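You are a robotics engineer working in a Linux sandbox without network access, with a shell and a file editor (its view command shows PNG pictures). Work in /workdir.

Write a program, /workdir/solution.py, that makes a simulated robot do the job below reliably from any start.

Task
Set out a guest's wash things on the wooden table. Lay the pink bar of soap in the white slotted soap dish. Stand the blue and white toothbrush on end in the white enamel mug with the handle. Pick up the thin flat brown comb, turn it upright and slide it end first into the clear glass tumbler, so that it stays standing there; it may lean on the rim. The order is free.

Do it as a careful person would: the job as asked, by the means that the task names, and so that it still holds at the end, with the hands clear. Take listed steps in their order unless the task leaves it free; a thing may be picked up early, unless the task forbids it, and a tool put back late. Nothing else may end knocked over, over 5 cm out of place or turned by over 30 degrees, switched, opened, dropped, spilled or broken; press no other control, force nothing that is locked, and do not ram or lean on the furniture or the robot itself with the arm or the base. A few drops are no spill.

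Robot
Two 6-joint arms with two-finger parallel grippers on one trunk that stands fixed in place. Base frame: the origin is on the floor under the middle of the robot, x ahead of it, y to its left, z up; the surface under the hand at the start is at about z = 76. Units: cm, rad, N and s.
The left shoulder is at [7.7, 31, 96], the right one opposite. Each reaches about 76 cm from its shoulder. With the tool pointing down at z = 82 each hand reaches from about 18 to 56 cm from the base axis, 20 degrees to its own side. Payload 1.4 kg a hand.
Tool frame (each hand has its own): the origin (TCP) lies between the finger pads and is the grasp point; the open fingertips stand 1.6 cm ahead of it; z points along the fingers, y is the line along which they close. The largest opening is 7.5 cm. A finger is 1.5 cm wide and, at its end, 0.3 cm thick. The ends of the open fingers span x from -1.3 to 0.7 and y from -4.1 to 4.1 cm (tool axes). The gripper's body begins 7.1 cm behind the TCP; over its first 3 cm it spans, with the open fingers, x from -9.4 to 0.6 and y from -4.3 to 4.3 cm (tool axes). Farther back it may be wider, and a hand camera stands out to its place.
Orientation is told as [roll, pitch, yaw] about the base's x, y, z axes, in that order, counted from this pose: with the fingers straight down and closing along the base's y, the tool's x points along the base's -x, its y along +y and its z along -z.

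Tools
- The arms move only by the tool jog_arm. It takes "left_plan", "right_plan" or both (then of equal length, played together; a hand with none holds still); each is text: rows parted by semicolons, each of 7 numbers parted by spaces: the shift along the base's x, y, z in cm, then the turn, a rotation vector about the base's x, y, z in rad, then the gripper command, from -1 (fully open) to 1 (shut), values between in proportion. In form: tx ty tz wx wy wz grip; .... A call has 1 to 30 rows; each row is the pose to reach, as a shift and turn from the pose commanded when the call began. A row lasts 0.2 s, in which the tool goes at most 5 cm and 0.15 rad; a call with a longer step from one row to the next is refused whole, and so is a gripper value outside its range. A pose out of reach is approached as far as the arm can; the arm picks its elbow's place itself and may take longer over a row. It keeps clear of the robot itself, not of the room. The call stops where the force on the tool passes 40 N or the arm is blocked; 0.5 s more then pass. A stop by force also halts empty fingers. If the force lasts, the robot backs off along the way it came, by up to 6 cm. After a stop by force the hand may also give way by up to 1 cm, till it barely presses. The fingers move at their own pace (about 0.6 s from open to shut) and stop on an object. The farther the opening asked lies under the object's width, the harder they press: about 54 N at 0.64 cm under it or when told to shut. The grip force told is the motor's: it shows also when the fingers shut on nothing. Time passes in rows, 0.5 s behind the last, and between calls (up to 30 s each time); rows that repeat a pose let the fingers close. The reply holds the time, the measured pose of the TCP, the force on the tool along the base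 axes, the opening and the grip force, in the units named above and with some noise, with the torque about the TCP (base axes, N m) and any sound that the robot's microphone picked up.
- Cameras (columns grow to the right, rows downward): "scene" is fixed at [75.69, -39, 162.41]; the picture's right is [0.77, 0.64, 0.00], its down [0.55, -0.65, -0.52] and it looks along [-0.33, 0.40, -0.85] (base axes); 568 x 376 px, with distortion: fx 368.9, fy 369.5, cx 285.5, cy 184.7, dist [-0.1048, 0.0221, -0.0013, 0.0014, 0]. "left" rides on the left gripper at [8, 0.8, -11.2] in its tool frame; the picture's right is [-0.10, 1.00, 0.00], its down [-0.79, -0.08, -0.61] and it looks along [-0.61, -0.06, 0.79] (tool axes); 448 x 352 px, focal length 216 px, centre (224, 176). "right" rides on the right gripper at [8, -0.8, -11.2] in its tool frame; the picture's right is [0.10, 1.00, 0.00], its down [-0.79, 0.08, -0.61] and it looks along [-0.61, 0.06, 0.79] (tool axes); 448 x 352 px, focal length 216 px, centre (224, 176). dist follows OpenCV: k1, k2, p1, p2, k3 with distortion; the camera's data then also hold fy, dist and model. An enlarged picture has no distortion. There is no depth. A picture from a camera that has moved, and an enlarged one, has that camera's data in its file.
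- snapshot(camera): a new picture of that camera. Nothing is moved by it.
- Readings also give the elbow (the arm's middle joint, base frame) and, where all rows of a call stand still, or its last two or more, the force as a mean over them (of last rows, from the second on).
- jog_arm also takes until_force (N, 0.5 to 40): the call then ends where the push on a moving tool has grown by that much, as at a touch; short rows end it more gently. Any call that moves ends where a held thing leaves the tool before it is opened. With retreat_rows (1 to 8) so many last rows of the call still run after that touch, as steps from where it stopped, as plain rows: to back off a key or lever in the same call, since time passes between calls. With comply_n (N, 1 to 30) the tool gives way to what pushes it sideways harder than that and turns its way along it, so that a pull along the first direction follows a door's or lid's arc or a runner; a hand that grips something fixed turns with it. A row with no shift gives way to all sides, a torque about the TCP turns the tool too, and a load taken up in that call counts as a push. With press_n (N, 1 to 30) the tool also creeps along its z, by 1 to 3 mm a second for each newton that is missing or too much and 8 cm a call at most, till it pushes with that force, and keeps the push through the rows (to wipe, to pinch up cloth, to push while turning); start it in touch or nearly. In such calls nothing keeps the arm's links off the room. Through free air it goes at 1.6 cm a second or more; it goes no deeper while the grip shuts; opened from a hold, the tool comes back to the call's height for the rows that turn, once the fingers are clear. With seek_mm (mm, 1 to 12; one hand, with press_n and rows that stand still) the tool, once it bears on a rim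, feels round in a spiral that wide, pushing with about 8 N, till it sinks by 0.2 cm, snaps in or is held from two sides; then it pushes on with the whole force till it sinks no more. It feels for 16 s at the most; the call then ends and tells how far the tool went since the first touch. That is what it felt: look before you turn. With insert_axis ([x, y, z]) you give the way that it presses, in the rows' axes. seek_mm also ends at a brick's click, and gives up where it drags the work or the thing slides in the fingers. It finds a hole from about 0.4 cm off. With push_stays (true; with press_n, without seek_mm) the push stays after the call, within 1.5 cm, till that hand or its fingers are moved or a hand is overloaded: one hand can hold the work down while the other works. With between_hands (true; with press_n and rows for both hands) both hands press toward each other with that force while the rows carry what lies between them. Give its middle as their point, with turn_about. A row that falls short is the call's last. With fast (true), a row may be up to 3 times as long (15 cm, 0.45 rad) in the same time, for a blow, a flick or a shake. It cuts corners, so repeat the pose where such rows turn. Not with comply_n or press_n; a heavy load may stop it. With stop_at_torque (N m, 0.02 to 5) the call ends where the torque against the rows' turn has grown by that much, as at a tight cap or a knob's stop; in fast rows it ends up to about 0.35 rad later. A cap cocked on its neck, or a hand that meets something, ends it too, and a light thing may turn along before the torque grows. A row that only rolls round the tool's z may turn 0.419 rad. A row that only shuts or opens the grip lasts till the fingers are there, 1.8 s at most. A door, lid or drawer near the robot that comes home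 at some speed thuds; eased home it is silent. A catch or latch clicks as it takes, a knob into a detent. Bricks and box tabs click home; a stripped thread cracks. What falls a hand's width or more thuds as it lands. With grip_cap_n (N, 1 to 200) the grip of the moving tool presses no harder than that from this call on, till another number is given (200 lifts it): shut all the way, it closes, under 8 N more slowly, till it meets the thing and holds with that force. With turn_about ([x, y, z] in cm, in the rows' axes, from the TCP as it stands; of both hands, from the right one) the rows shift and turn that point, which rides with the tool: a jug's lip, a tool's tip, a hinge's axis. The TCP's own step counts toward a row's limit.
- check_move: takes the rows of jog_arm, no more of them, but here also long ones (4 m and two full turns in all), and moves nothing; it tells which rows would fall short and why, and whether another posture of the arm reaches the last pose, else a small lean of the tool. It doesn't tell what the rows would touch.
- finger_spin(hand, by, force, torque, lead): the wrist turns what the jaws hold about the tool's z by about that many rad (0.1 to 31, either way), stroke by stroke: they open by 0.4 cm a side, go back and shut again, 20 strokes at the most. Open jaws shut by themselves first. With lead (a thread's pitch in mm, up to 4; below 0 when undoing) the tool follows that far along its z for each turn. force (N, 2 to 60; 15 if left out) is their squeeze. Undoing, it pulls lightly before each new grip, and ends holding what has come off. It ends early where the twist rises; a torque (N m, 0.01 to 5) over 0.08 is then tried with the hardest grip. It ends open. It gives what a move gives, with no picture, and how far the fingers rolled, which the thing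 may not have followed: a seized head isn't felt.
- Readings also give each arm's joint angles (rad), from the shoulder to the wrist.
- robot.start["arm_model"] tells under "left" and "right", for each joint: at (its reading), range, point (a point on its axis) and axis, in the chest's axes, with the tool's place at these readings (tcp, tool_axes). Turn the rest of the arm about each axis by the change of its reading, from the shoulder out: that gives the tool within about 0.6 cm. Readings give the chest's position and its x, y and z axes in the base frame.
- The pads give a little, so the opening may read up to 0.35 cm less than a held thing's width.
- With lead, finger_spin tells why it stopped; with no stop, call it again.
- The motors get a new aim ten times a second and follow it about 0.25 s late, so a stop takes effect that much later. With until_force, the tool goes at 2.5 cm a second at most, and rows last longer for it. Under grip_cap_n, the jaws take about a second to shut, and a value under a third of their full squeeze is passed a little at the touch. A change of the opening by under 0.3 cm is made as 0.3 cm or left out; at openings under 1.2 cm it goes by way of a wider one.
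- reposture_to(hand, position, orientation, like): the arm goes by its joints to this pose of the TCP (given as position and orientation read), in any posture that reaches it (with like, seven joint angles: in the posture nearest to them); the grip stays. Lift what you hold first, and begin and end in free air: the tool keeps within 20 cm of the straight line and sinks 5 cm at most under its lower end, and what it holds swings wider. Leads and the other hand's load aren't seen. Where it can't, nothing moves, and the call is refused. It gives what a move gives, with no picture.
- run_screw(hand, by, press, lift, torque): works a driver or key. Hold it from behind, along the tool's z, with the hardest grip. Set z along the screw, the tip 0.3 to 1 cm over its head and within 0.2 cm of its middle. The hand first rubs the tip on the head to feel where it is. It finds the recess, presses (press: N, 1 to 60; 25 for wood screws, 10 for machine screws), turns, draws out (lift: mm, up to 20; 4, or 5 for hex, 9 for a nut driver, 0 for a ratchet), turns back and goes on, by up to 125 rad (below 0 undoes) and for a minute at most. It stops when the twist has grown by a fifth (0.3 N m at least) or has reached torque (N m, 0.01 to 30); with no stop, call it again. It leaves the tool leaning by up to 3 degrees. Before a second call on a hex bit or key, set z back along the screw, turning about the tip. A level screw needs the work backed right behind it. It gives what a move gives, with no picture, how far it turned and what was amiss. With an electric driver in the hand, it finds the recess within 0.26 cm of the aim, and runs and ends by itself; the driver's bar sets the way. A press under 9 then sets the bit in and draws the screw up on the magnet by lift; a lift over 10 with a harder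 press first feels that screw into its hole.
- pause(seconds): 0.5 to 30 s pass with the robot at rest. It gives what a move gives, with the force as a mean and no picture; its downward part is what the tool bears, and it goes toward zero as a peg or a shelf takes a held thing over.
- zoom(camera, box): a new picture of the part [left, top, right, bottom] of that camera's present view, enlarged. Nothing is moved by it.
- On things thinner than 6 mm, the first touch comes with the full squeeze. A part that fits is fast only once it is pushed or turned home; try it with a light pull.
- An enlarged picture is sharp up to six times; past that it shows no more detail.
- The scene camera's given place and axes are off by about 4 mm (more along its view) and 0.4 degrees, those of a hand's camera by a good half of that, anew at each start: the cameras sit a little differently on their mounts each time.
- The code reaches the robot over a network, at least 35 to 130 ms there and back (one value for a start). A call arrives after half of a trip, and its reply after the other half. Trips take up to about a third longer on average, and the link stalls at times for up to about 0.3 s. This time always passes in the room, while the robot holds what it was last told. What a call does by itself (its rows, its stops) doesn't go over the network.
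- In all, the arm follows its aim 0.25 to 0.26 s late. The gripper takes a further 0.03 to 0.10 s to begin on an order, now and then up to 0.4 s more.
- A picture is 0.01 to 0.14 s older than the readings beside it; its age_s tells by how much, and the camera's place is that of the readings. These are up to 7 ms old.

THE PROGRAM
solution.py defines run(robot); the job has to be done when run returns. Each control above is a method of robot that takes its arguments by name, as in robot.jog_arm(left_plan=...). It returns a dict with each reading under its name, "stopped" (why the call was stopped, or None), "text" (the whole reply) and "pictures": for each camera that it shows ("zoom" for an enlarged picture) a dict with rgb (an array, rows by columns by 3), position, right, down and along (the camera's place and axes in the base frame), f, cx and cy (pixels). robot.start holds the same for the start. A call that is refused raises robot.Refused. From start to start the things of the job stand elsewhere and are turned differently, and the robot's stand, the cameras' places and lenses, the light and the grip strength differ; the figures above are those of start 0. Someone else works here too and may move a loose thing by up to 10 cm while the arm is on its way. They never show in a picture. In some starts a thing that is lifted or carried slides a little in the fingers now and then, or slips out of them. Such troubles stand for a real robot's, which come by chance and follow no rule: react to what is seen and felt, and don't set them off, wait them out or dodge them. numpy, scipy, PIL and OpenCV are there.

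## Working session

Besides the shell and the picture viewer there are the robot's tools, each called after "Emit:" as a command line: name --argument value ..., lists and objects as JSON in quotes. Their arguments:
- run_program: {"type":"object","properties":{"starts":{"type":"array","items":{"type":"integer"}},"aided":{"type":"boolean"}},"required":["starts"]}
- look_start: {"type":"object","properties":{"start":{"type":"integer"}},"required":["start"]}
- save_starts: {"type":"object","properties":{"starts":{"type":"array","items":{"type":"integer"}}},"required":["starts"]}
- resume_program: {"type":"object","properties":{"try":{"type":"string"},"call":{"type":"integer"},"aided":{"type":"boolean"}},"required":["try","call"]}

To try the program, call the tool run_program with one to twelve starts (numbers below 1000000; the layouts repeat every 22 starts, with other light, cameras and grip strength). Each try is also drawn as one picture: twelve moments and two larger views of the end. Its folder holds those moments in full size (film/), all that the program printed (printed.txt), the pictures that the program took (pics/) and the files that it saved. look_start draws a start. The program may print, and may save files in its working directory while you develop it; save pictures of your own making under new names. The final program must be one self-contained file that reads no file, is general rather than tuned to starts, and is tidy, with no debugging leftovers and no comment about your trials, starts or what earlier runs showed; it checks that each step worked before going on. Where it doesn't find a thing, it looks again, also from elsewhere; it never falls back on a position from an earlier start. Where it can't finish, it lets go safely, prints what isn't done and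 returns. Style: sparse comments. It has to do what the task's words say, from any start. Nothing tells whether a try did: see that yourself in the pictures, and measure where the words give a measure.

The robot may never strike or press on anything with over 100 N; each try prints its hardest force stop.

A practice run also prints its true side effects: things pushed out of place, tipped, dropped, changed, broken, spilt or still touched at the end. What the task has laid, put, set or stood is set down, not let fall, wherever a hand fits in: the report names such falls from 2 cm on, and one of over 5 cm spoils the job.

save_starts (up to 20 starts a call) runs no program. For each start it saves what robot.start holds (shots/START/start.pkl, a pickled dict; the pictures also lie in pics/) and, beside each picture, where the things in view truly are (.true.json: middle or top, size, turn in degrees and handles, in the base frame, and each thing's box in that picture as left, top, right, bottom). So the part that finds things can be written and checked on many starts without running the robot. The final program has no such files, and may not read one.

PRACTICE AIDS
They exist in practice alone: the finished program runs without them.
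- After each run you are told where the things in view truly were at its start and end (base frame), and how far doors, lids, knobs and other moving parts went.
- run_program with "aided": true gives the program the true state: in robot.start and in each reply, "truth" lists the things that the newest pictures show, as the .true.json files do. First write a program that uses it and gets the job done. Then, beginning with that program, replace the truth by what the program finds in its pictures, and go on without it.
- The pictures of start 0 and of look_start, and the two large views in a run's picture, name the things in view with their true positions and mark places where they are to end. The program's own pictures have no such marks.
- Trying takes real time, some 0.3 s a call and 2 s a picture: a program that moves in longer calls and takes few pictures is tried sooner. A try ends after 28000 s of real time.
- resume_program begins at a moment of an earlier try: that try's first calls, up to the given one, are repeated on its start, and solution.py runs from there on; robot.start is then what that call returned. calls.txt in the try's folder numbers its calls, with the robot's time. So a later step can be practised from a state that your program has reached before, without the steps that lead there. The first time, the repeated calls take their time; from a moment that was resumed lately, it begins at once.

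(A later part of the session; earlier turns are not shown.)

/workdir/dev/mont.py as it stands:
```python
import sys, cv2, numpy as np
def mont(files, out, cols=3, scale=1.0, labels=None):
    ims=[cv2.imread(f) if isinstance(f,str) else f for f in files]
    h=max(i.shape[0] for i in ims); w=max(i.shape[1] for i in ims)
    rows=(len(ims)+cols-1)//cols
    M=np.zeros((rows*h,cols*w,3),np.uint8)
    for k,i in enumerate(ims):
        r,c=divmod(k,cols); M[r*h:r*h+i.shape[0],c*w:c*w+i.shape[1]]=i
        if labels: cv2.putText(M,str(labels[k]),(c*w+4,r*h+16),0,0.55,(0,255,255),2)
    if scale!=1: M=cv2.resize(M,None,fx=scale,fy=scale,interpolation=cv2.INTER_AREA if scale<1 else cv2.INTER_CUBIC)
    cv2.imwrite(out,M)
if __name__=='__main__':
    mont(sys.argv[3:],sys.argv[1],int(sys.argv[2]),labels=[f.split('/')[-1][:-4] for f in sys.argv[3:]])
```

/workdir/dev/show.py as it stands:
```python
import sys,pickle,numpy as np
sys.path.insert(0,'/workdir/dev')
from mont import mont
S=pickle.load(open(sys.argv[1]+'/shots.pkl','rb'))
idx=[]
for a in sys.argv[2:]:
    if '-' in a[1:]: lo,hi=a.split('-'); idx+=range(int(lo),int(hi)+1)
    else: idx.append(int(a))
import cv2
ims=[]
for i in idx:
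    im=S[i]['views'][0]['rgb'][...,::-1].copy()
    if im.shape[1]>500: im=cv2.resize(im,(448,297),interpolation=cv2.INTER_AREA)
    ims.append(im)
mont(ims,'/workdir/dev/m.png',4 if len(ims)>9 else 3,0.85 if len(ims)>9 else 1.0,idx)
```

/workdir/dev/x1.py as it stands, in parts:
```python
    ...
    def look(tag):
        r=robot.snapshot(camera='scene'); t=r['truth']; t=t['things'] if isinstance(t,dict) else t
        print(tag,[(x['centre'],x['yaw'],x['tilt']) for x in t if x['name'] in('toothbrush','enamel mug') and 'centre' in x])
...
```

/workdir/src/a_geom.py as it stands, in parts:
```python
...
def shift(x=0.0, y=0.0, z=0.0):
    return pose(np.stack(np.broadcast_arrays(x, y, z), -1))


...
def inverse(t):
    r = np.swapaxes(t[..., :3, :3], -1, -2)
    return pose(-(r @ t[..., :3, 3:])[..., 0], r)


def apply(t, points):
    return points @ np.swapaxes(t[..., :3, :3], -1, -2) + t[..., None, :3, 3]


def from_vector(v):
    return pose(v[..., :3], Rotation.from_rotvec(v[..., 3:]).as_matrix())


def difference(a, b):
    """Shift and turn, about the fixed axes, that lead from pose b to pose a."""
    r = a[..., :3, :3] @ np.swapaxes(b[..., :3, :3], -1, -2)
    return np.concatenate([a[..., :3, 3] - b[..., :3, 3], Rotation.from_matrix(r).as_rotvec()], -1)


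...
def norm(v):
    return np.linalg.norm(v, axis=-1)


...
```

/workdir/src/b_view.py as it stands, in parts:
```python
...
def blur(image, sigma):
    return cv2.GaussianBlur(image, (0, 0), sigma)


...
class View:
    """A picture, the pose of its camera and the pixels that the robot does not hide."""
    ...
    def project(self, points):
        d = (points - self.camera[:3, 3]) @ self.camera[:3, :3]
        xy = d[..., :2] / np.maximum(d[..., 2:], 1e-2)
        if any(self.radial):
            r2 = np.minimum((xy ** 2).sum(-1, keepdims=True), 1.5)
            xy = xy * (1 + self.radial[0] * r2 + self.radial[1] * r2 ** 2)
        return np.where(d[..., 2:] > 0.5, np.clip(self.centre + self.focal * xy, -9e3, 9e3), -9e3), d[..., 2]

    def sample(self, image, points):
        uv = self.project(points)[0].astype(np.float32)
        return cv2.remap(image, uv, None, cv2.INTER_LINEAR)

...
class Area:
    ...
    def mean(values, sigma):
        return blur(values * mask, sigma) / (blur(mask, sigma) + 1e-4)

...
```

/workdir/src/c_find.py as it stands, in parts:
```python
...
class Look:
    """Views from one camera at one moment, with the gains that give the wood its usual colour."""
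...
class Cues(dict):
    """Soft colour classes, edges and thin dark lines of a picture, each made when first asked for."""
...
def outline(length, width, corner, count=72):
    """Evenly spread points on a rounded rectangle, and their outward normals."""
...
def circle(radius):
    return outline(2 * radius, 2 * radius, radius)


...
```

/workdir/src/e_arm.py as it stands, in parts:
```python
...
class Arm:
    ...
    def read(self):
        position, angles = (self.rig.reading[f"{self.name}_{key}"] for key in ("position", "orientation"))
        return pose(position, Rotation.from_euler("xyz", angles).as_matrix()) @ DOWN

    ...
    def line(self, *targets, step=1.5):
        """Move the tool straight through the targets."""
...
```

```bash
cd /workdir && python - <<'E'
import pickle
S=pickle.load(open('runs/010_start3/shots.pkl','rb'))
for i,x in enumerate(S): print(i,x['kind'],x['n'],[a['load'][0] if a['load'] else None for a in x['arms']], list(x['truth']))
E
cat shots/0/pics/*scene*.true.json | head -c 2500
```

```text
0 table 6 [None, None] ['bar of soap', 'toothbrush', 'comb', 'tumbler']
1 left 9 [None, None] ['bar of soap', 'toothbrush', 'comb', 'tumbler']
2 left 12 [None, None] ['bar of soap', 'toothbrush', 'comb', 'tumbler', 'soap dish']
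3 left 15 [None, None] ['bar of soap', 'toothbrush', 'comb', 'soap dish', 'tumbler']
4 left 18 [None, None] ['bar of soap', 'toothbrush', 'comb', 'soap dish', 'tumbler']
5 right 22 [None, None] ['bar of soap', 'toothbrush', 'comb', 'tumbler', 'enamel mug']
6 right 25 [None, None] ['bar of soap', 'toothbrush', 'comb', 'tumbler', 'soap dish', 'enamel mug']
7 right 28 [None, None] ['bar of soap', 'toothbrush', 'comb', 'enamel mug', 'soap dish', 'tumbler']
8 right 31 [None, None] ['bar of soap', 'toothbrush', 'comb', 'tumbler', 'enamel mug', 'soap dish']
9 right 35 [None, None] ['bar of soap', 'toothbrush', 'comb', 'soap dish', 'tumbler', 'enamel mug']
10 scene 36 [None, None] ['bar of soap', 'toothbrush', 'comb', 'soap dish', 'tumbler', 'enamel mug']
11 right 39 [None, None] ['bar of soap', 'toothbrush', 'comb', 'soap dish', 'tumbler']
12 scene 40 [None, None] ['bar of soap', 'toothbrush', 'comb', 'soap dish', 'tumbler']
13 right 46 [None, None] ['bar of soap', 'toothbrush', 'comb', 'soap dish', 'tumbler']
14 scene 47 [None, None] ['bar of soap', 'toothbrush', 'comb', 'soap dish', 'tumbler']
15 right 55 [None, 'soap'] ['bar of soap', 'toothbrush', 'comb', 'soap dish', 'tumbler']
16 scene 56 [None, 'soap'] ['bar of soap', 'toothbrush', 'comb', 'soap dish', 'tumbler']
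17 right 59 [None, 'soap'] ['bar of soap', 'toothbrush', 'comb', 'soap dish', 'enamel mug', 'tumbler']
18 scene 60 [None, 'soap'] ['bar of soap', 'toothbrush', 'comb', 'soap dish', 'enamel mug', 'tumbler']
19 scene 61 [None, 'soap'] ['bar of soap', 'toothbrush', 'comb', 'soap dish', 'enamel mug', 'tumbler']
20 scene 66 [None, 'soap'] ['bar of soap', 'toothbrush', 'comb', 'soap dish', 'enamel mug', 'tumbler']
21 scene 69 [None, 'soap'] ['bar of soap', 'toothbrush', 'comb', 'soap dish', 'enamel mug', 'tumbler']
22 right 72 [None, None] ['bar of soap', 'toothbrush', 'comb', 'soap dish', 'enamel mug', 'tumbler']
23 scene 73 [None, None] ['bar of soap', 'toothbrush', 'comb', 'soap dish', 'enamel mug', 'tumbler']
24 right 75 [None, None] ['bar of soap', 'toothbrush', 'comb', 'tumbler', 'enamel mug']
25 scene 76 [None, None] ['bar of soap', 'toothbrush', 'comb', 'tumbler', 'enamel mug']
26 right 81 [None, None] ['bar of soap', 'toothbrush', 'comb', 'tumbler', 'enamel mug']
27 scene 82 [None, None] ['bar of soap', 'toothbrush', 'comb', 'tumbler', 'enamel mug']
28 right 89 [None, 'toothbrush'] ['bar of soap', 'toothbrush', 'comb', 'tumbler', 'enamel mug']
29 scene 90 [None, 'toothbrush'] ['bar of soap', 'toothbrush', 'comb', 'tumbler', 'enamel mug']
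30 right 92 [None, 'toothbrush'] ['bar of soap', 'toothbrush', 'comb', 'tumbler', 'enamel mug', 'soap dish']
31 scene 93 [None, 'toothbrush'] ['bar of soap', 'toothbrush', 'comb', 'tumbler', 'enamel mug', 'soap dish']
32 scene 96 [None, 'toothbrush'] ['bar of soap', 'toothbrush', 'comb', 'tumbler', 'enamel mug', 'soap dish']
33 scene 99 [None, 'toothbrush'] ['bar of soap', 'toothbrush', 'comb', 'tumbler', 'enamel mug', 'soap dish']
34 right 102 [None, None] ['bar of soap', 'toothbrush', 'comb', 'tumbler', 'enamel mug', 'soap dish']
35 scene 103 [None, None] ['bar of soap', 'toothbrush', 'comb', 'tumbler', 'enamel mug', 'soap dish']
36 right 105 [None, None] ['bar of soap', 'toothbrush', 'comb', 'tumbler', 'enamel mug', 'soap dish']
37 scene 106 [None, None] ['bar of soap', 'toothbrush', 'comb', 'tumbler', 'enamel mug', 'soap dish']
38 right 111 [None, None] ['bar of soap', 'toothbrush', 'comb', 'tumbler', 'enamel mug', 'soap dish']
39 scene 112 [None, None] ['bar of soap', 'toothbrush', 'comb', 'tumbler', 'enamel mug', 'soap dish']
40 right 119 [None, 'toothbrush'] ['bar of soap', 'toothbrush', 'comb', 'tumbler', 'enamel mug', 'soap dish']
41 scene 120 [None, 'toothbrush'] ['bar of soap', 'toothbrush', 'comb', 'tumbler', 'enamel mug', 'soap dish']
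42 right 123 [None, 'toothbrush'] ['bar of soap', 'toothbrush', 'comb', 'enamel mug', 'soap dish']
43 scene 124 [None, 'toothbrush'] ['bar of soap', 'toothbrush', 'comb', 'enamel mug', 'soap dish']
44 scene 125 [None, 'toothbrush'] ['bar of soap', 'toothbrush', 'comb', 'enamel mug', 'soap dish']
45 scene 131 [None, 'toothbrush'] ['bar of soap', 'toothbrush', 'comb', 'enamel mug', 'soap dish']
46 scene 134 [None, 'toothbrush'] ['bar of soap', 'toothbrush', 'comb', 'enamel mug', 'soap dish']
47 right 137 [None, None] ['bar of soap', 'toothbrush', 'comb', 'enamel mug', 'soap dish']
48 scene 138 [None, None] ['bar of soap', 'toothbrush', 'comb', 'enamel mug', 'soap dish']
49 left 141 [None, None] ['bar of soap', 'toothbrush', 'comb', 'tumbler', 'soap dish']
50 scene 142 [None, None] ['bar of soap', 'toothbrush', 'comb', 'tumbler', 'soap dish']
51 left 147 [None, None] ['bar of soap', 'toothbrush', 'comb', 'tumbler', 'soap dish']
52 scene 148 [None, None] ['bar of soap', 'toothbrush', 'comb', 'tumbler', 'soap dish']
53 left 157 ['comb', None] ['bar of soap', 'toothbrush', 'comb', 'tumbler', 'soap dish']
54 scene 158 ['comb', None] ['bar of soap', 'toothbrush', 'comb', 'tumbler', 'soap dish']
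55 left 161 ['comb', None] ['bar of soap', 'toothbrush', 'comb', 'tumbler', 'enamel mug', 'soap dish']
56 scene 162 ['comb', None] ['bar of soap', 'toothbrush', 'comb', 'tumbler', 'enamel mug', 'soap dish']
57 scene 163 ['comb', None] ['bar of soap', 'toothbrush', 'comb', 'tumbler', 'enamel mug', 'soap dish']
58 scene 169 ['comb', None] ['bar of soap', 'toothbrush', 'comb', 'tumbler', 'enamel mug', 'soap dish']
59 scene 173 ['comb', None] ['bar of soap', 'toothbrush', 'comb', 'tumbler', 'enamel mug', 'soap dish']
60 left 176 [None, None] ['bar of soap', 'toothbrush', 'comb', 'tumbler', 'soap dish', 'enamel mug']
61 scene 177 [None, None] ['bar of soap', 'toothbrush', 'comb', 'tumbler', 'soap dish', 'enamel mug']
62 table 182 [None, None] ['bar of soap', 'toothbrush', 'comb']
{"time_s": 0.0, "things": [{"name": "bar of soap", "centre": [58.4, 22.8, 77.5], "size": [8.7, 5.7, 3.0], "yaw": -79.0, "tilt": 0, "foot_top_z": [76.0, 79.0], "box": [366, 149, 392, 178]}, {"name": "soap dish", "top": [61.2, 0.7, 77.0], "size": [9.1, 5.6], "yaw": -6.0}, {"name": "toothbrush", "centre": [39.5, -26.6, 76.8], "size": [19.0, 1.5, 1.7], "yaw": -84.0, "tilt": 0, "foot_top_z": [76.0, 77.7], "handles": [[39.1, -22.8, 76.4]], "box": [178, 221, 230, 284]}, {"name": "mug", "top": [58.5, -27.4, 76.4], "size": [5.7, 5.7], "yaw": -179.0}, {"name": "comb", "centre": [34.1, 13.7, 76.2], "size": [17.5, 4.0, 0.4], "yaw": 7.0, "tilt": 0, "foot_top_z": [76.0, 76.4], "box": [264, 124, 320, 159]}, {"name": "tumbler", "centre": [35.6, -2.4, 80.6], "size": [8.0, 7.8, 9.2], "yaw": -108.0, "tilt": 0, "foot_top_z": [76.0, 85.2], "box": [241, 149, 273, 191]}, {"name": "enamel mug", "centre": [57.0, -27.4, 80.0], "size": [11.8, 8.6, 8.0], "yaw": -179.0, "tilt": 0, "foot_top_z": [76.0, 84.0], "handles": [[51.3, -27.5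, 81.1]], "box": [232, 276, 278, 322]}, {"name": "wipes pack flap", "centre": [42.7, -50.3, 79.7], "handles": [[42.1, -46.8, 79.7]], "moves": "turns", "axis": [0.99, 0.17, 0.0], "pivot": [43.2, -53.2, 79.7], "now": -0.0, "shut_open": [0.0, 176.0], "box": [112, 310, 159, 355]}, {"name": "nail brush", "centre": [53.0, 54.0, 77.7], "size": [9.5, 3.6, 3.4], "yaw": -15.0, "tilt": 0, "foot_top_z": [76.0, 79.4], "box": [403, 80, 431, 105]}, {"name": "sponge", "centre": [55.0, 42.0, 77.6], "corners": [[59.9, 44.2, 76.3], [51.1, 45.7, 76.3], [50.1, 39.8, 77.7], [58.9, 38.3, 78.9]], "top_z": 79.2, "box": [385, 101, 422, 135]}, {"name": "wipes pack", "centre": [42.7, -50.4, 77.8], "size": [27.3, 12.8, 3.6], "yaw": -170.0, "tilt": 0, "foot_top_z": [76.0, 79.6], "box": [73, 278, 203, 389]}, {"name": "wet wipe", "centre": [42.8, -50.8, 78.3], "corners": [[52.4, -53.4, 78.2], [50.8, -44.2, 78.3], [33.0, -47.2, 78.3], [34.6, -56.5, 78.2]], "top_z": 78.4, "own_corners": [[50.8, -44.2, 78.3], [33.0, -47.2, 78.3], [33.7, -50.9, 78.4], [51.4, -47.9, 78.4]], "lies_open": 0.66, "box": [119, 317, 151, 347]}, {"name": "soap dish", "centre": [61.2, 0.7, 77.2], "size": [12.5, 9.0, 2.4], "yaw": -6.0, "tilt": 0, "foot_top_z": [76.0, 78.4], "box": [316, 200, 368, 248]}]}
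```

```bash
cd /workdir && python dev/show.py runs/010_start3 15 16 17 18 21 22 23 28 29 40 41 42 43 45 46 47 48 53 54 55 56 58 59 61
```

```text
(no output)
```

View /workdir/dev/m.png

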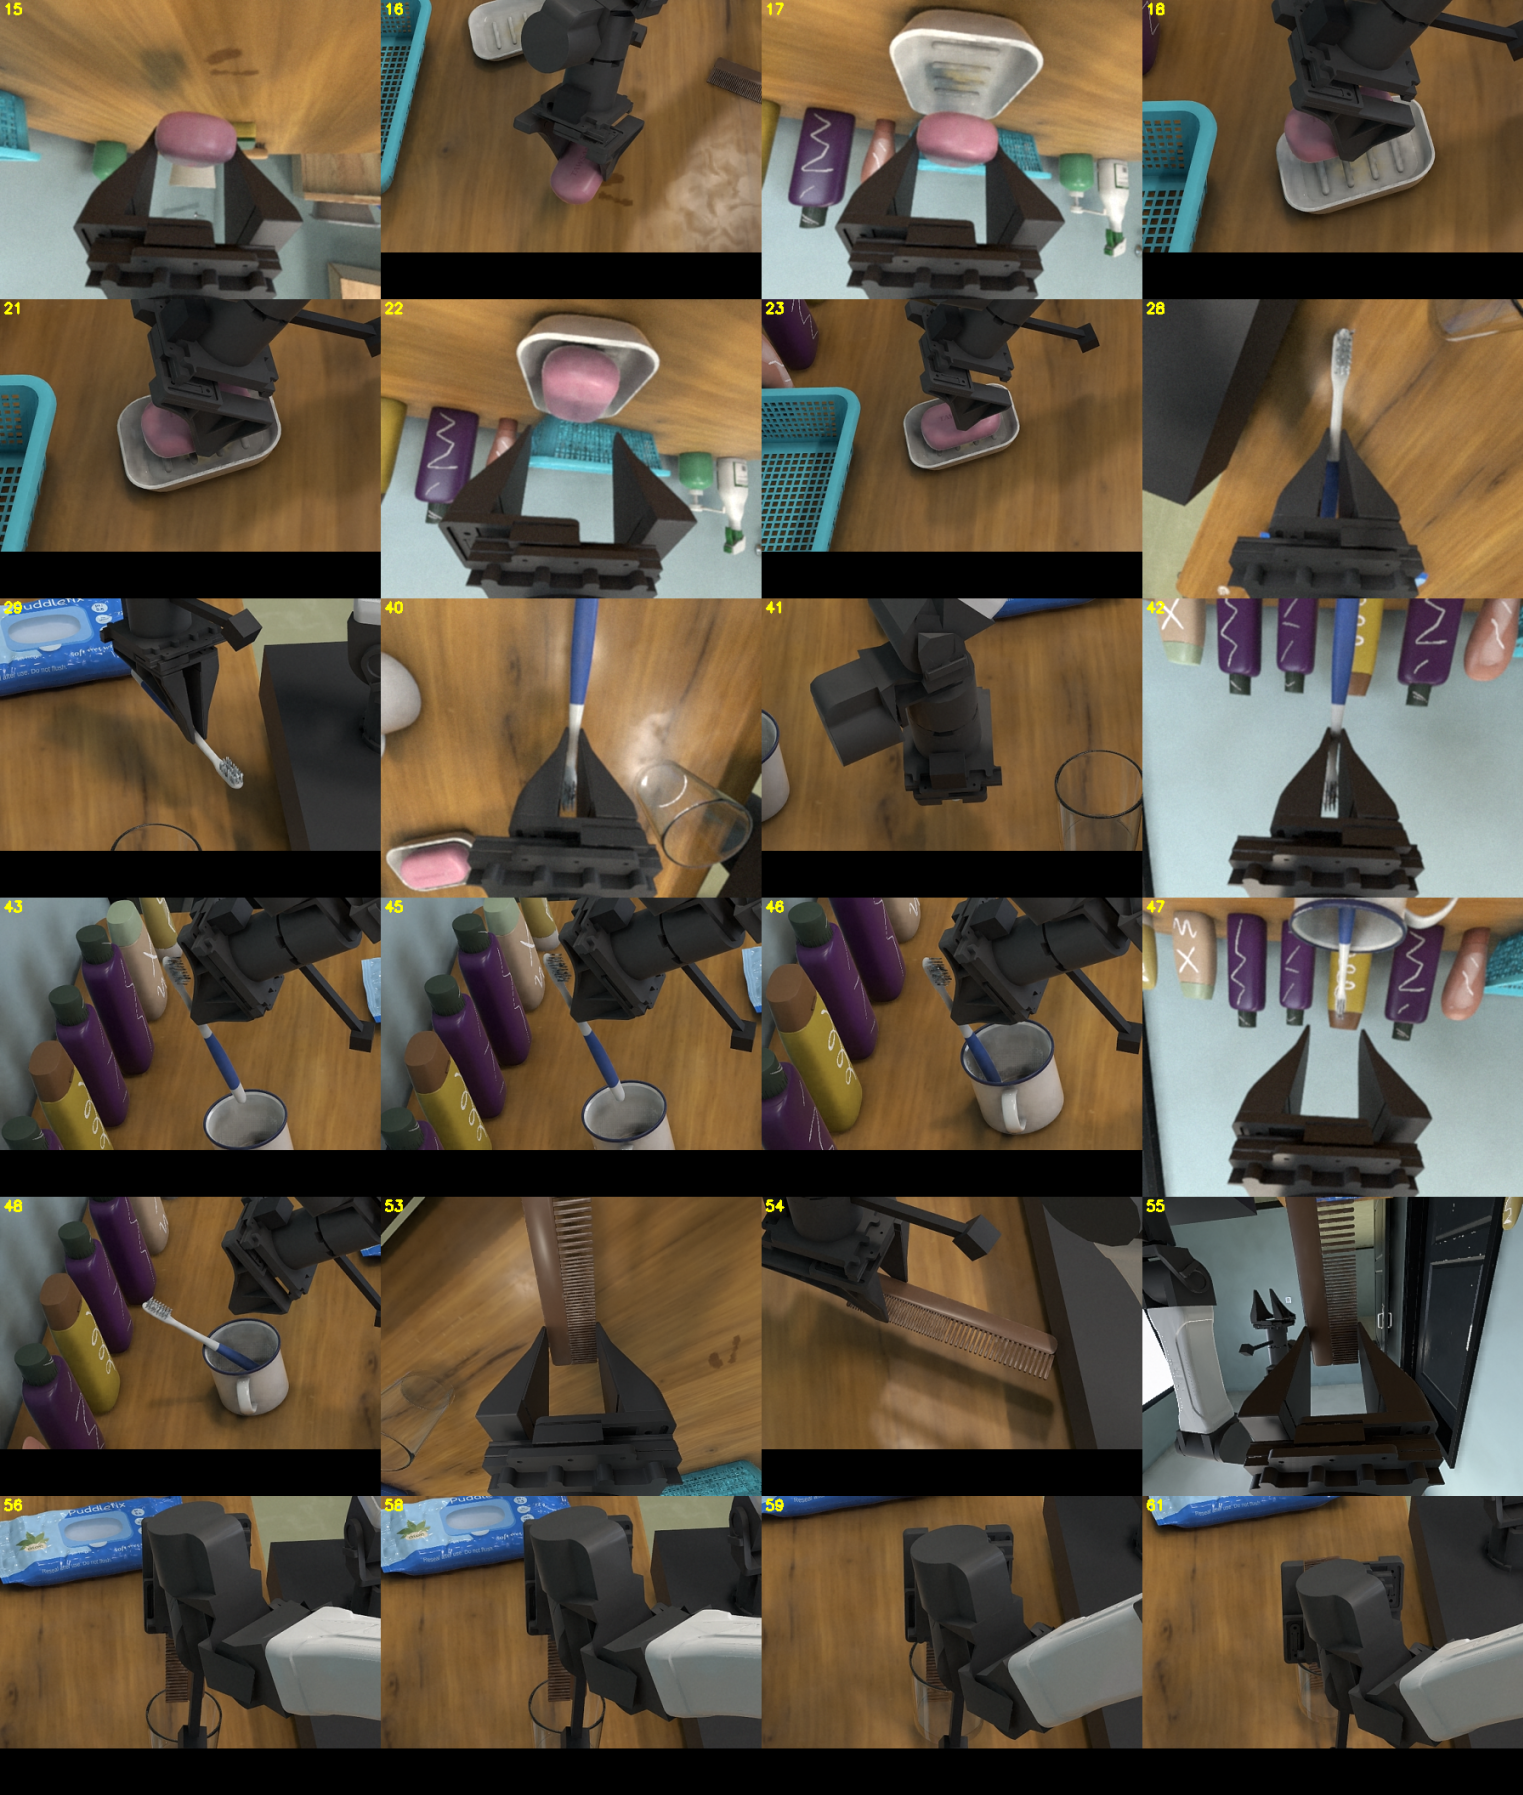

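```bash
cd /workdir && cat > dev/t15.py <<'E'
exec(open('/workdir/dev/load.py').read())
def mk(d):
    v=View.__new__(View); v.rgb=d['rgb'].astype(np.float32); v.clear=d['clear'].astype(np.float32); v.camera=d['camera']; v.focal=d['focal']; v.centre=d['centre']; v.radial=(0,0); v.size=np.array(v.rgb.shape[1::-1]); return v
if __name__=='__main__':
  ims=[];lab=[]
  for run in ['009_start0','010_start2','010_start5','010_start11','010_start15']:
    S=pickle.load(open('runs/'+run+'/shots.pkl','rb'))
    k=[i for i,x in enumerate(S) if x['kind'] in SIDES and any(a['load'] and a['load'][0]=='comb' for a in x['arms'])]
    for i in [k[-1],k[-1]+5]:
        ims.append(cv2.resize(S[i]['views'][0]['rgb'][...,::-1],(380,298),interpolation=cv2.INTER_AREA)); lab.append(run[9:]+':%d'%i)
    x=S[-1]
    for n in ['tumbler','mug']:
        p=x['things'][n][:3,3]+[0,0,4]
        vs=[mk(d) for d in x['views']]
        v=min(vs,key=lambda v:norm(v.project(p)[0]-v.centre))
        c=v.project(p)[0]; ims.append(cv2.getRectSubPix(v.rgb.astype(np.uint8)[...,::-1].copy(),(380,298),tuple(map(float,c)))); lab.append(n)
  mont(ims,'/workdir/dev/m.png',4,1.0,lab)
E
python dev/t15.py
```

```text
(no output)
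```

View /workdir/dev/m.png

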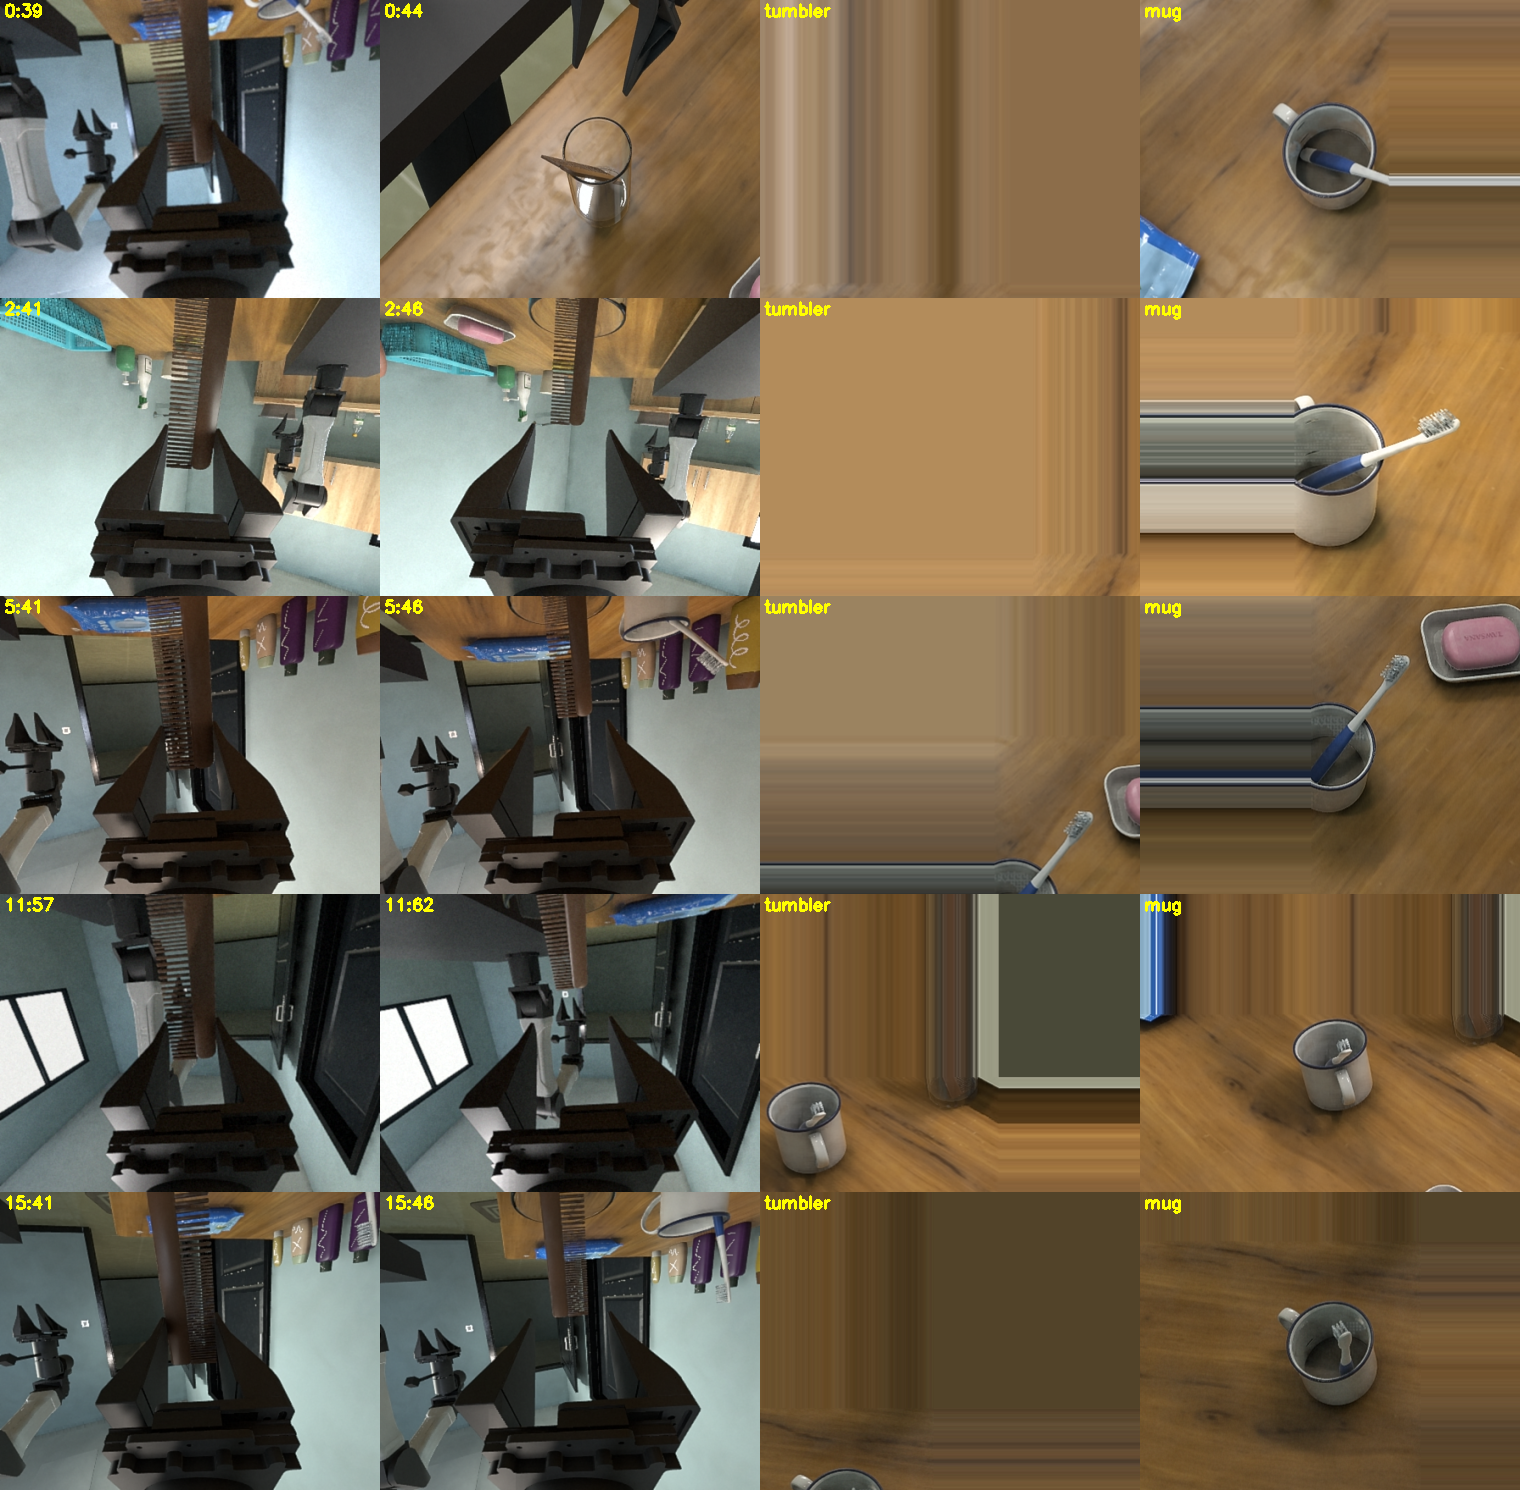

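```bash
cd /workdir && cat > dev/t16.py <<'E'
__name__='x'; exec(open('/workdir/dev/t15.py').read())
rows=[]
for name,z in (('comb',0.3),('toothbrush',0.6)):
  for run in ['009_start0','010_start2','010_start5','010_start15']:
    S=pickle.load(open('runs/'+run+'/shots.pkl','rb'))
    k=[i for i,x in enumerate(S) if x['kind'] in SIDES and any(a['load'] and a['load'][0]==name for a in x['arms'])][0]
    x=S[k-2]; v=mk(S[k-4]['views'][0]); P=x['things'][name].copy(); P[2,3]=76+z
    g=np.stack(np.meshgrid(np.arange(-10.5,10.5,1/35),np.arange(-2.8,2.8,1/35)),-1); g=np.dstack([g,0*g[...,0]])
    im=np.clip(v.sample(v.rgb,g@P[:3,:3].T+P[:3,3])*1.3,0,255).astype(np.uint8)[...,::-1].copy()
    for c in range(-10,11): cv2.line(im,(int((c+10.5)*35),0),(int((c+10.5)*35),14 if c%5==0 else 6),(0,255,255))
    for c in range(-2,3): cv2.line(im,(0,int((c+2.8)*35)),(20,int((c+2.8)*35)),(0,255,255)); cv2.line(im,(715,int((c+2.8)*35)),(735,int((c+2.8)*35)),(0,255,255))
    rows.append(im)
cv2.imwrite('dev/m.png',np.hstack([np.vstack(rows[:4]),np.vstack(rows[4:])]))
E
python dev/t16.py
```

```text
(no output)
```

View /workdir/dev/m.png

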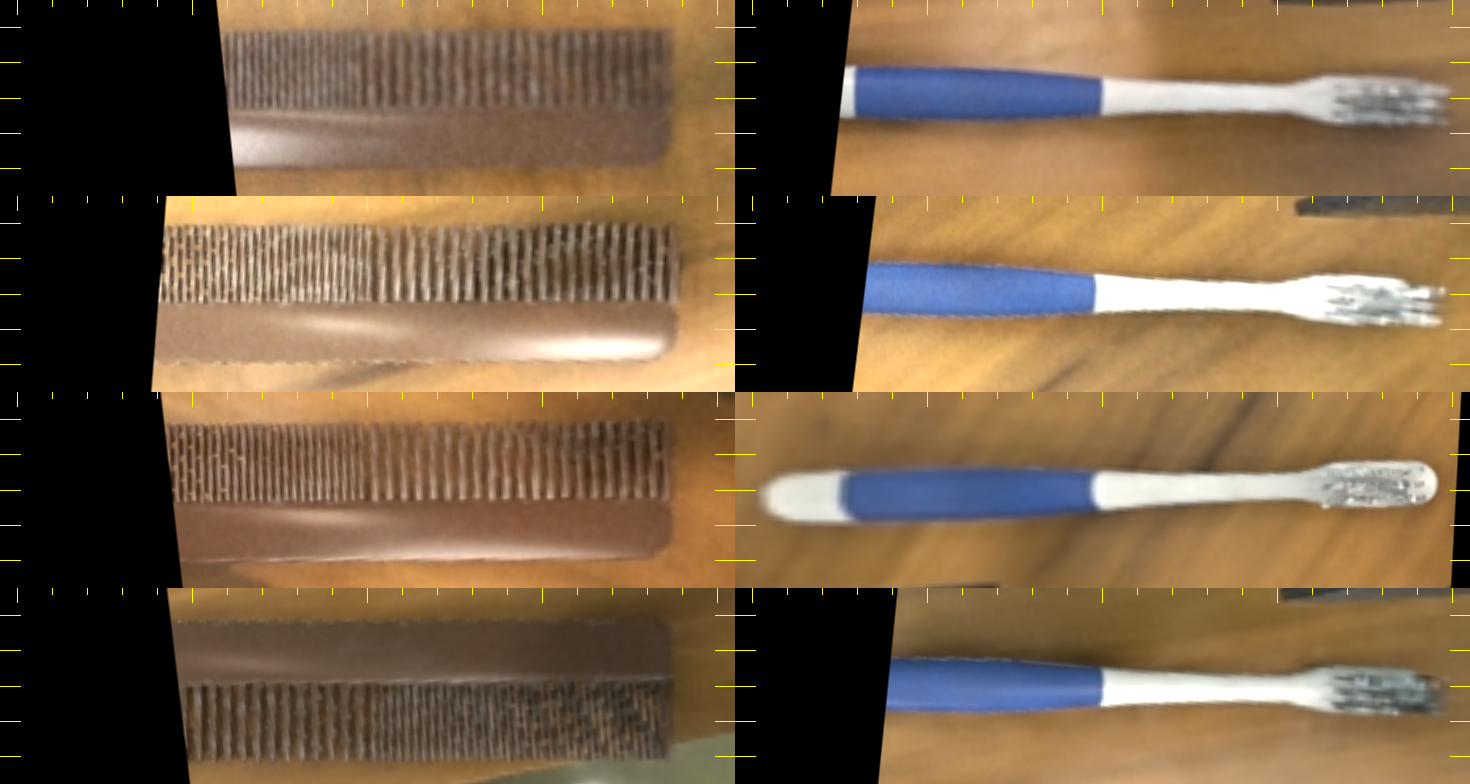

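```bash
cd /workdir && cat > src/d_fit.py <<'E'

# ---------------------------------------------------------------- poses of things off the table

# A contour runs through points in the thing's plane, lies `radius` outside them and shows in the cue.
Contour = namedtuple("Contour", "cue weight points normals radius")


def flanks(cue, weight, xs, ys, radius=0.0):
    """The two sides of a long part whose half width is ys at xs."""
    x = np.linspace(xs[0], xs[-1], int((xs[-1] - xs[0]) / 0.5) + 2)
    normals = np.repeat([(0, 1), (0, -1)], len(x), 0)
    return Contour(cue, weight, np.c_[np.r_[x, x], np.tile(np.interp(x, xs, ys), 2) * normals[:, 1]], normals, radius)


def stroke(cue, weight, start, end, normal):
    points = np.linspace(start, end, int(norm(np.subtract(end, start)) / 0.5) + 4)
    return Contour(cue, weight, points, np.tile(normal, (len(points), 1)), 0.0)


def comb_contours(spine):
    def along(cue, weight, y, normal):
        return stroke(cue, weight, (-8.5, y * spine), (8.5, y * spine), normal)

    return [along("edge", 0.3, 1.97, (0, 1)), along("teeth", 0.25, -1.95, (0, -spine)), along("teeth", 0.2, 0.27, (0, spine)),
            along("stripes", 0.25, -0.85, (0, 1)), stroke("edge", 0.08, (8.75, -1.7), (8.75, 1.7), (1, 0)),
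            stroke("edge", 0.08, (-8.75, -1.7), (-8.75, 1.7), (1, 0))]


SHAPES = {
    "soap": [[Contour("pink", 1.0, *outline(5.8, 2.8, 0.6, 48), 1.45)]],
    "toothbrush": [[flanks("blue", 0.45, [-7.0, -4.0, -0.3], [0.2, 0.22, 0.03], 0.52),
                    flanks("white", 0.25, [0.2, 5.0, 6.5, 9.0], [0.12, 0.0, 0.22, 0.22], 0.37),
                    flanks("white", 0.06, [-9.0, -7.4], [0.1, 0.2], 0.5),
                    stroke("blue", 0.1, (-0.1, -0.3), (-0.1, 0.3), (1, 0)),
                    stroke("blue", 0.05, (-7.2, -0.4), (-7.2, 0.4), (-1, 0)),
                    stroke("white", 0.06, (9.5, -0.3), (9.5, 0.3), (1, 0)),
                    stroke("white", 0.04, (-9.5, -0.3), (-9.5, 0.3), (-1, 0))]],
    "comb": [comb_contours(1), comb_contours(-1)],
}


class Edges(dict):
    """For a cue and a blur, a map of the direction (complex) and strength of the contours in a view."""

    def __init__(self, view, gains):
        super().__init__()
        self.view, self.cues = view, Cues(view.rgb * gains)
        level = blur(np.sqrt(view.rgb * gains + 0.02), 0.6)
        slope = self.slope(level)
        self.doubled, self.power = (slope ** 2).sum(-1), (abs(slope) ** 2).sum(-1)

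    @staticmethod
    def slope(image):
        return cv2.Scharr(image, -1, 1, 0, scale=1 / 32) + 1j * cv2.Scharr(image, -1, 0, 1, scale=1 / 32)

    def __missing__(self, key):
        cue, sigma = key
        if cue in ("edge", "stripes"):
            doubled = np.dstack([self.doubled.real, self.doubled.imag]).astype(np.float32)
            value = blur(doubled / (blur(self.power.astype(np.float32), 2.0) + 3e-4)[..., None], sigma)
            value *= 0.4 * sigma + 0.3 if cue == "edge" else -1.0
        else:
            slope = self.slope(blur(self.cues[cue], sigma)) * -2.5 * np.hypot(sigma, 1.0)
            value = np.dstack([slope.real, slope.imag]).astype(np.float32)
        self[key] = value
        return value

    def score(self, contours, poses, sigma):
        """How well the contours show for each pose, and the share of them that lies in the picture."""
        view, total, share = self.view, 0.0, 0.0
        eye = inverse(poses)[:, None, :3] @ view.camera[:, 3]
        for cue, weight, points, normals, radius in contours:
            points = np.pad(points, ((0, 0), (0, 1)))
            ray = points - eye
            out = np.cross(np.c_[-normals[:, 1], normals[:, 0], 0 * normals[:, 0]], ray) * np.sign(ray[..., 2:])
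            length = norm(out) / norm(ray)
            out /= norm(out)[..., None] + 1e-9
            uv, beyond = (view.project(apply(poses, points + out * r))[0] for r in (radius, radius + 0.1))
            way = (beyond - uv) @ [1, 1j]
            way /= abs(way) + 1e-9

            def sample(kind, away=0.0, twice=True):
                at = uv + away * np.dstack([way.real, way.imag])
                value = cv2.remap(self[kind, sigma], at.astype(np.float32), None, cv2.INTER_LINEAR) @ [1, 1j]
                return (value.conj() * way ** (1 + twice)).real

            if cue == "teeth":
                value = np.maximum(sample("stripes", -1.0 - sigma), 0) - np.maximum(sample("stripes", 1.0 + sigma), 0)
            else:
                value = sample(cue, twice=cue in ("edge", "stripes"))
            total += weight * (np.clip(value, -0.3, 1.0) * length).mean(1)
            share += weight * (((uv > 0) & (uv < view.size)).all(-1) * length).mean(1)
        return total, share


def fit(name, looks, starts, pivot, spread):
    """Score and pose of the best match near the starts; spread is how far it may shift and turn in the frame pivot."""
    edges = [Edges(view, look.gains) for look in looks for view in look.views]
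    random, found = np.random.default_rng(0), []

    for contours in SHAPES[name]:
        def merit(steps, sigma):
            poses = pivot @ from_vector(steps) @ inverse(pivot) @ starts
            return sum(e.score(contours, poses, sigma)[0] for e in edges) - 0.012 * ((steps / spread) ** 2).sum(1), poses

        steps = random.normal(size=(600, 6)) * spread * random.uniform(0.2, 1.4, (600, 1))
        for sigma, size in zip((5, 5, 3, 3, 3, 1.5, 1.5, 1.5, 1.5, 1.5), 0.35 * 0.75 ** np.arange(10)):
            best = steps[np.argsort(-merit(steps, sigma)[0])[:20]]
            a, b = random.integers(0, 20, (2, 200))
            steps = np.r_[best, np.repeat(best, 10, 0) + 0.4 * (best[a] - best[b]) + random.normal(size=(200, 6)) * spread * size]
        scores, poses = merit(steps, 1.5)
        found.append((scores.max(), poses[np.argmax(scores)]))
    return max(found, key=lambda f: f[0])
E
cat > dev/t17.py <<'E'
__name__='x'; exec(open('/workdir/dev/t15.py').read())
TN={'soap':'bar of soap','toothbrush':'toothbrush','comb':'comb','dish':'soap dish','mug':'enamel mug','tumbler':'tumbler'}
SP=np.array([0.7,0.15,0.45,0.03,0.17,0.03])
def lk(x,g=None): return Look([mk(d) for d in x['views']],x['gains'] if g is None else g)
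def draw(v,name,P,col,im):
    for c in SHAPES[name][0]:
        pts=np.pad(c.points+c.normals*c.radius,((0,0),(0,1)))
        if c.cue=='stripes' or (c.cue=='teeth' and abs(c.points[0,1])<1): continue
        for u in v.project(apply(P,pts))[0]:
            if abs(u).max()<2000: cv2.circle(im,tuple(np.round(u).astype(int).tolist()),1,col,-1)
def cases(name,runs):
  for run in runs:
    S=pickle.load(open(run+'/shots.pkl','rb')); gains={}
    for i,x in enumerate(S):
        if x['kind'] in SIDES:
            a=x['arms'][x['kind']=='right']
            if not a['load']:
                if i<9: gains[x['kind']]=x['gains']
            elif a['load'][0]==name and i+1<len(S): yield run,i,x,S[i+1],a,gains[x['kind']]
if sys.argv[0].endswith('t17.py'):
  name=sys.argv[1]; ims=[];lab=[]; rng=np.random.default_rng(1)
  for run,i,x,y,a,g in cases(name,sys.argv[2:]):
    P=a['tool']@a['load'][1]; piv=a['tool']@shift(z=1.0)
    o='%s %d '%(run[9:],i)
    for looks in ([lk(x,g)],[lk(x,g),lk(y)]):
        res=[]
        for k in range(4):
            d=np.array([0,0,0,0,0,0.]) if k==0 else np.array([rng.normal()*.6,0,rng.normal()*.3,0,[0,.25,-.25,.12][k],0])
            P0=piv@from_vector(d)@inverse(piv)@P
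            t=time.time(); s,Q=fit(name,looks,P0,piv,SP); t=time.time()-t
            e=difference(inverse(piv)@Q@inverse(P)@piv,np.eye(4)); res.append((s,e,Q))
        o+=' | %.2f d=%s ang '%(res[0][0],res[0][1][:3].round(1))+' '.join('%+.0f'%(57.3*r[1][4]) for r in res)
    tr=y['truth'].get(TN[name]) or x['truth'].get(TN[name])
    if tr: o+='  tilt err nom %+.0f fit %+.0f'%tuple(np.degrees(np.arcsin(abs(M[2,0])))-tr[2] for M in (P,res[0][2]))
    print(o,'%.1fs'%t)
    for l in looks:
        v=l.views[0]; im=v.rgb.astype(np.uint8)[...,::-1].copy(); draw(v,name,res[0][2],(0,255,0),im); ims.append(cv2.resize(im,(380,298) if im.shape[1]<500 else (380,252),interpolation=cv2.INTER_AREA)); lab.append(run[14:]+':%d'%i)
  mont(ims[:24],'/workdir/dev/m.png',4,1.0,lab[:24])
E
R="runs/009_start0 runs/010_start2 runs/010_start3 runs/010_start5 runs/010_start11 runs/010_start15"; python dev/t17.py comb $R
```

```text
start0 37  | 0.39 d=[-0.3 -0.   0.3] ang +0 +2 -8 +1 | 0.96 d=[ 0.1 -0.1 -0.1] ang +0 +1 +0 +0  tilt err nom -0 fit +0 0.6s
start0 39  | 0.48 d=[-0.3 -0.1 -0. ] ang -4 +1 -6 -2 | 0.63 d=[-0.6 -0.1  0.1] ang +0 +0 +0 +0  tilt err nom +1 fit +1 0.6s
start2 39  | 0.53 d=[-0.2 -0.1  0.3] ang +1 +3 -4 +2 | 1.04 d=[ 0.1 -0.1 -0. ] ang -1 -1 -1 -1  tilt err nom -0 fit -1 0.6s
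start2 41  | 0.52 d=[-0.2 -0.1  0.3] ang +1 +1 -5 +2 | 0.77 d=[ 0.2 -0.2 -0.2] ang +0 +1 +0 +0  tilt err nom -0 fit -1 0.6s
start3 53  | 0.56 d=[ 0.3  0.  -0.1] ang -1 +4 -9 -0 | 1.11 d=[ 0.3 -0.  -0.2] ang +1 +2 +1 +1  tilt err nom -0 fit +1 0.6s
start3 55  | 0.53 d=[-0.3 -0.   0.2] ang +2 +2 -19 +2 | 0.71 d=[ 0.2 -0.  -0.1] ang +0 +4 +8 +0  tilt err nom -0 fit -1 0.6s
start5 39  | 0.53 d=[-0.6 -0.1  0.1] ang +1 +3 -4 +3 | 1.20 d=[ 0.  -0.1 -0.5] ang -1 -0 -1 -1  tilt err nom -1 fit -1 0.6s
start5 41  | 0.41 d=[ 0.  -0.  -0.2] ang -2 +2 -4 +1 | 0.65 d=[ 0.6 -0.  -0.5] ang -2 -2 -2 -2  tilt err nom -1 fit +1 0.7s
start11 55  | 0.53 d=[-0.2 -0.   0.2] ang +2 +3 +0 +2 | 0.70 d=[-0.1 -0.   0.2] ang +0 +7 +0 +2  tilt err nom -0 fit -0 0.6s
start11 57  | 0.48 d=[-0.1 -0.   0.3] ang +2 +2 -4 +2 | 0.83 d=[ 0.2 -0.   0.1] ang +1 +1 +1 +1  tilt err nom +0 fit -1 0.7s
start15 39  | 0.44 d=[-0.6 -0.   0.2] ang +0 -1 -28 -2 | 1.10 d=[-0.2 -0.  -0. ] ang -2 -1 -1 -1  tilt err nom -0 fit -0 0.6s
start15 41  | 0.40 d=[-0.2  0.  -0. ] ang -1 +3 -3 -0 | 0.61 d=[-0.3 -0.   0.1] ang -1 -1 -1 -1  tilt err nom -1 fit -0 0.7s
```

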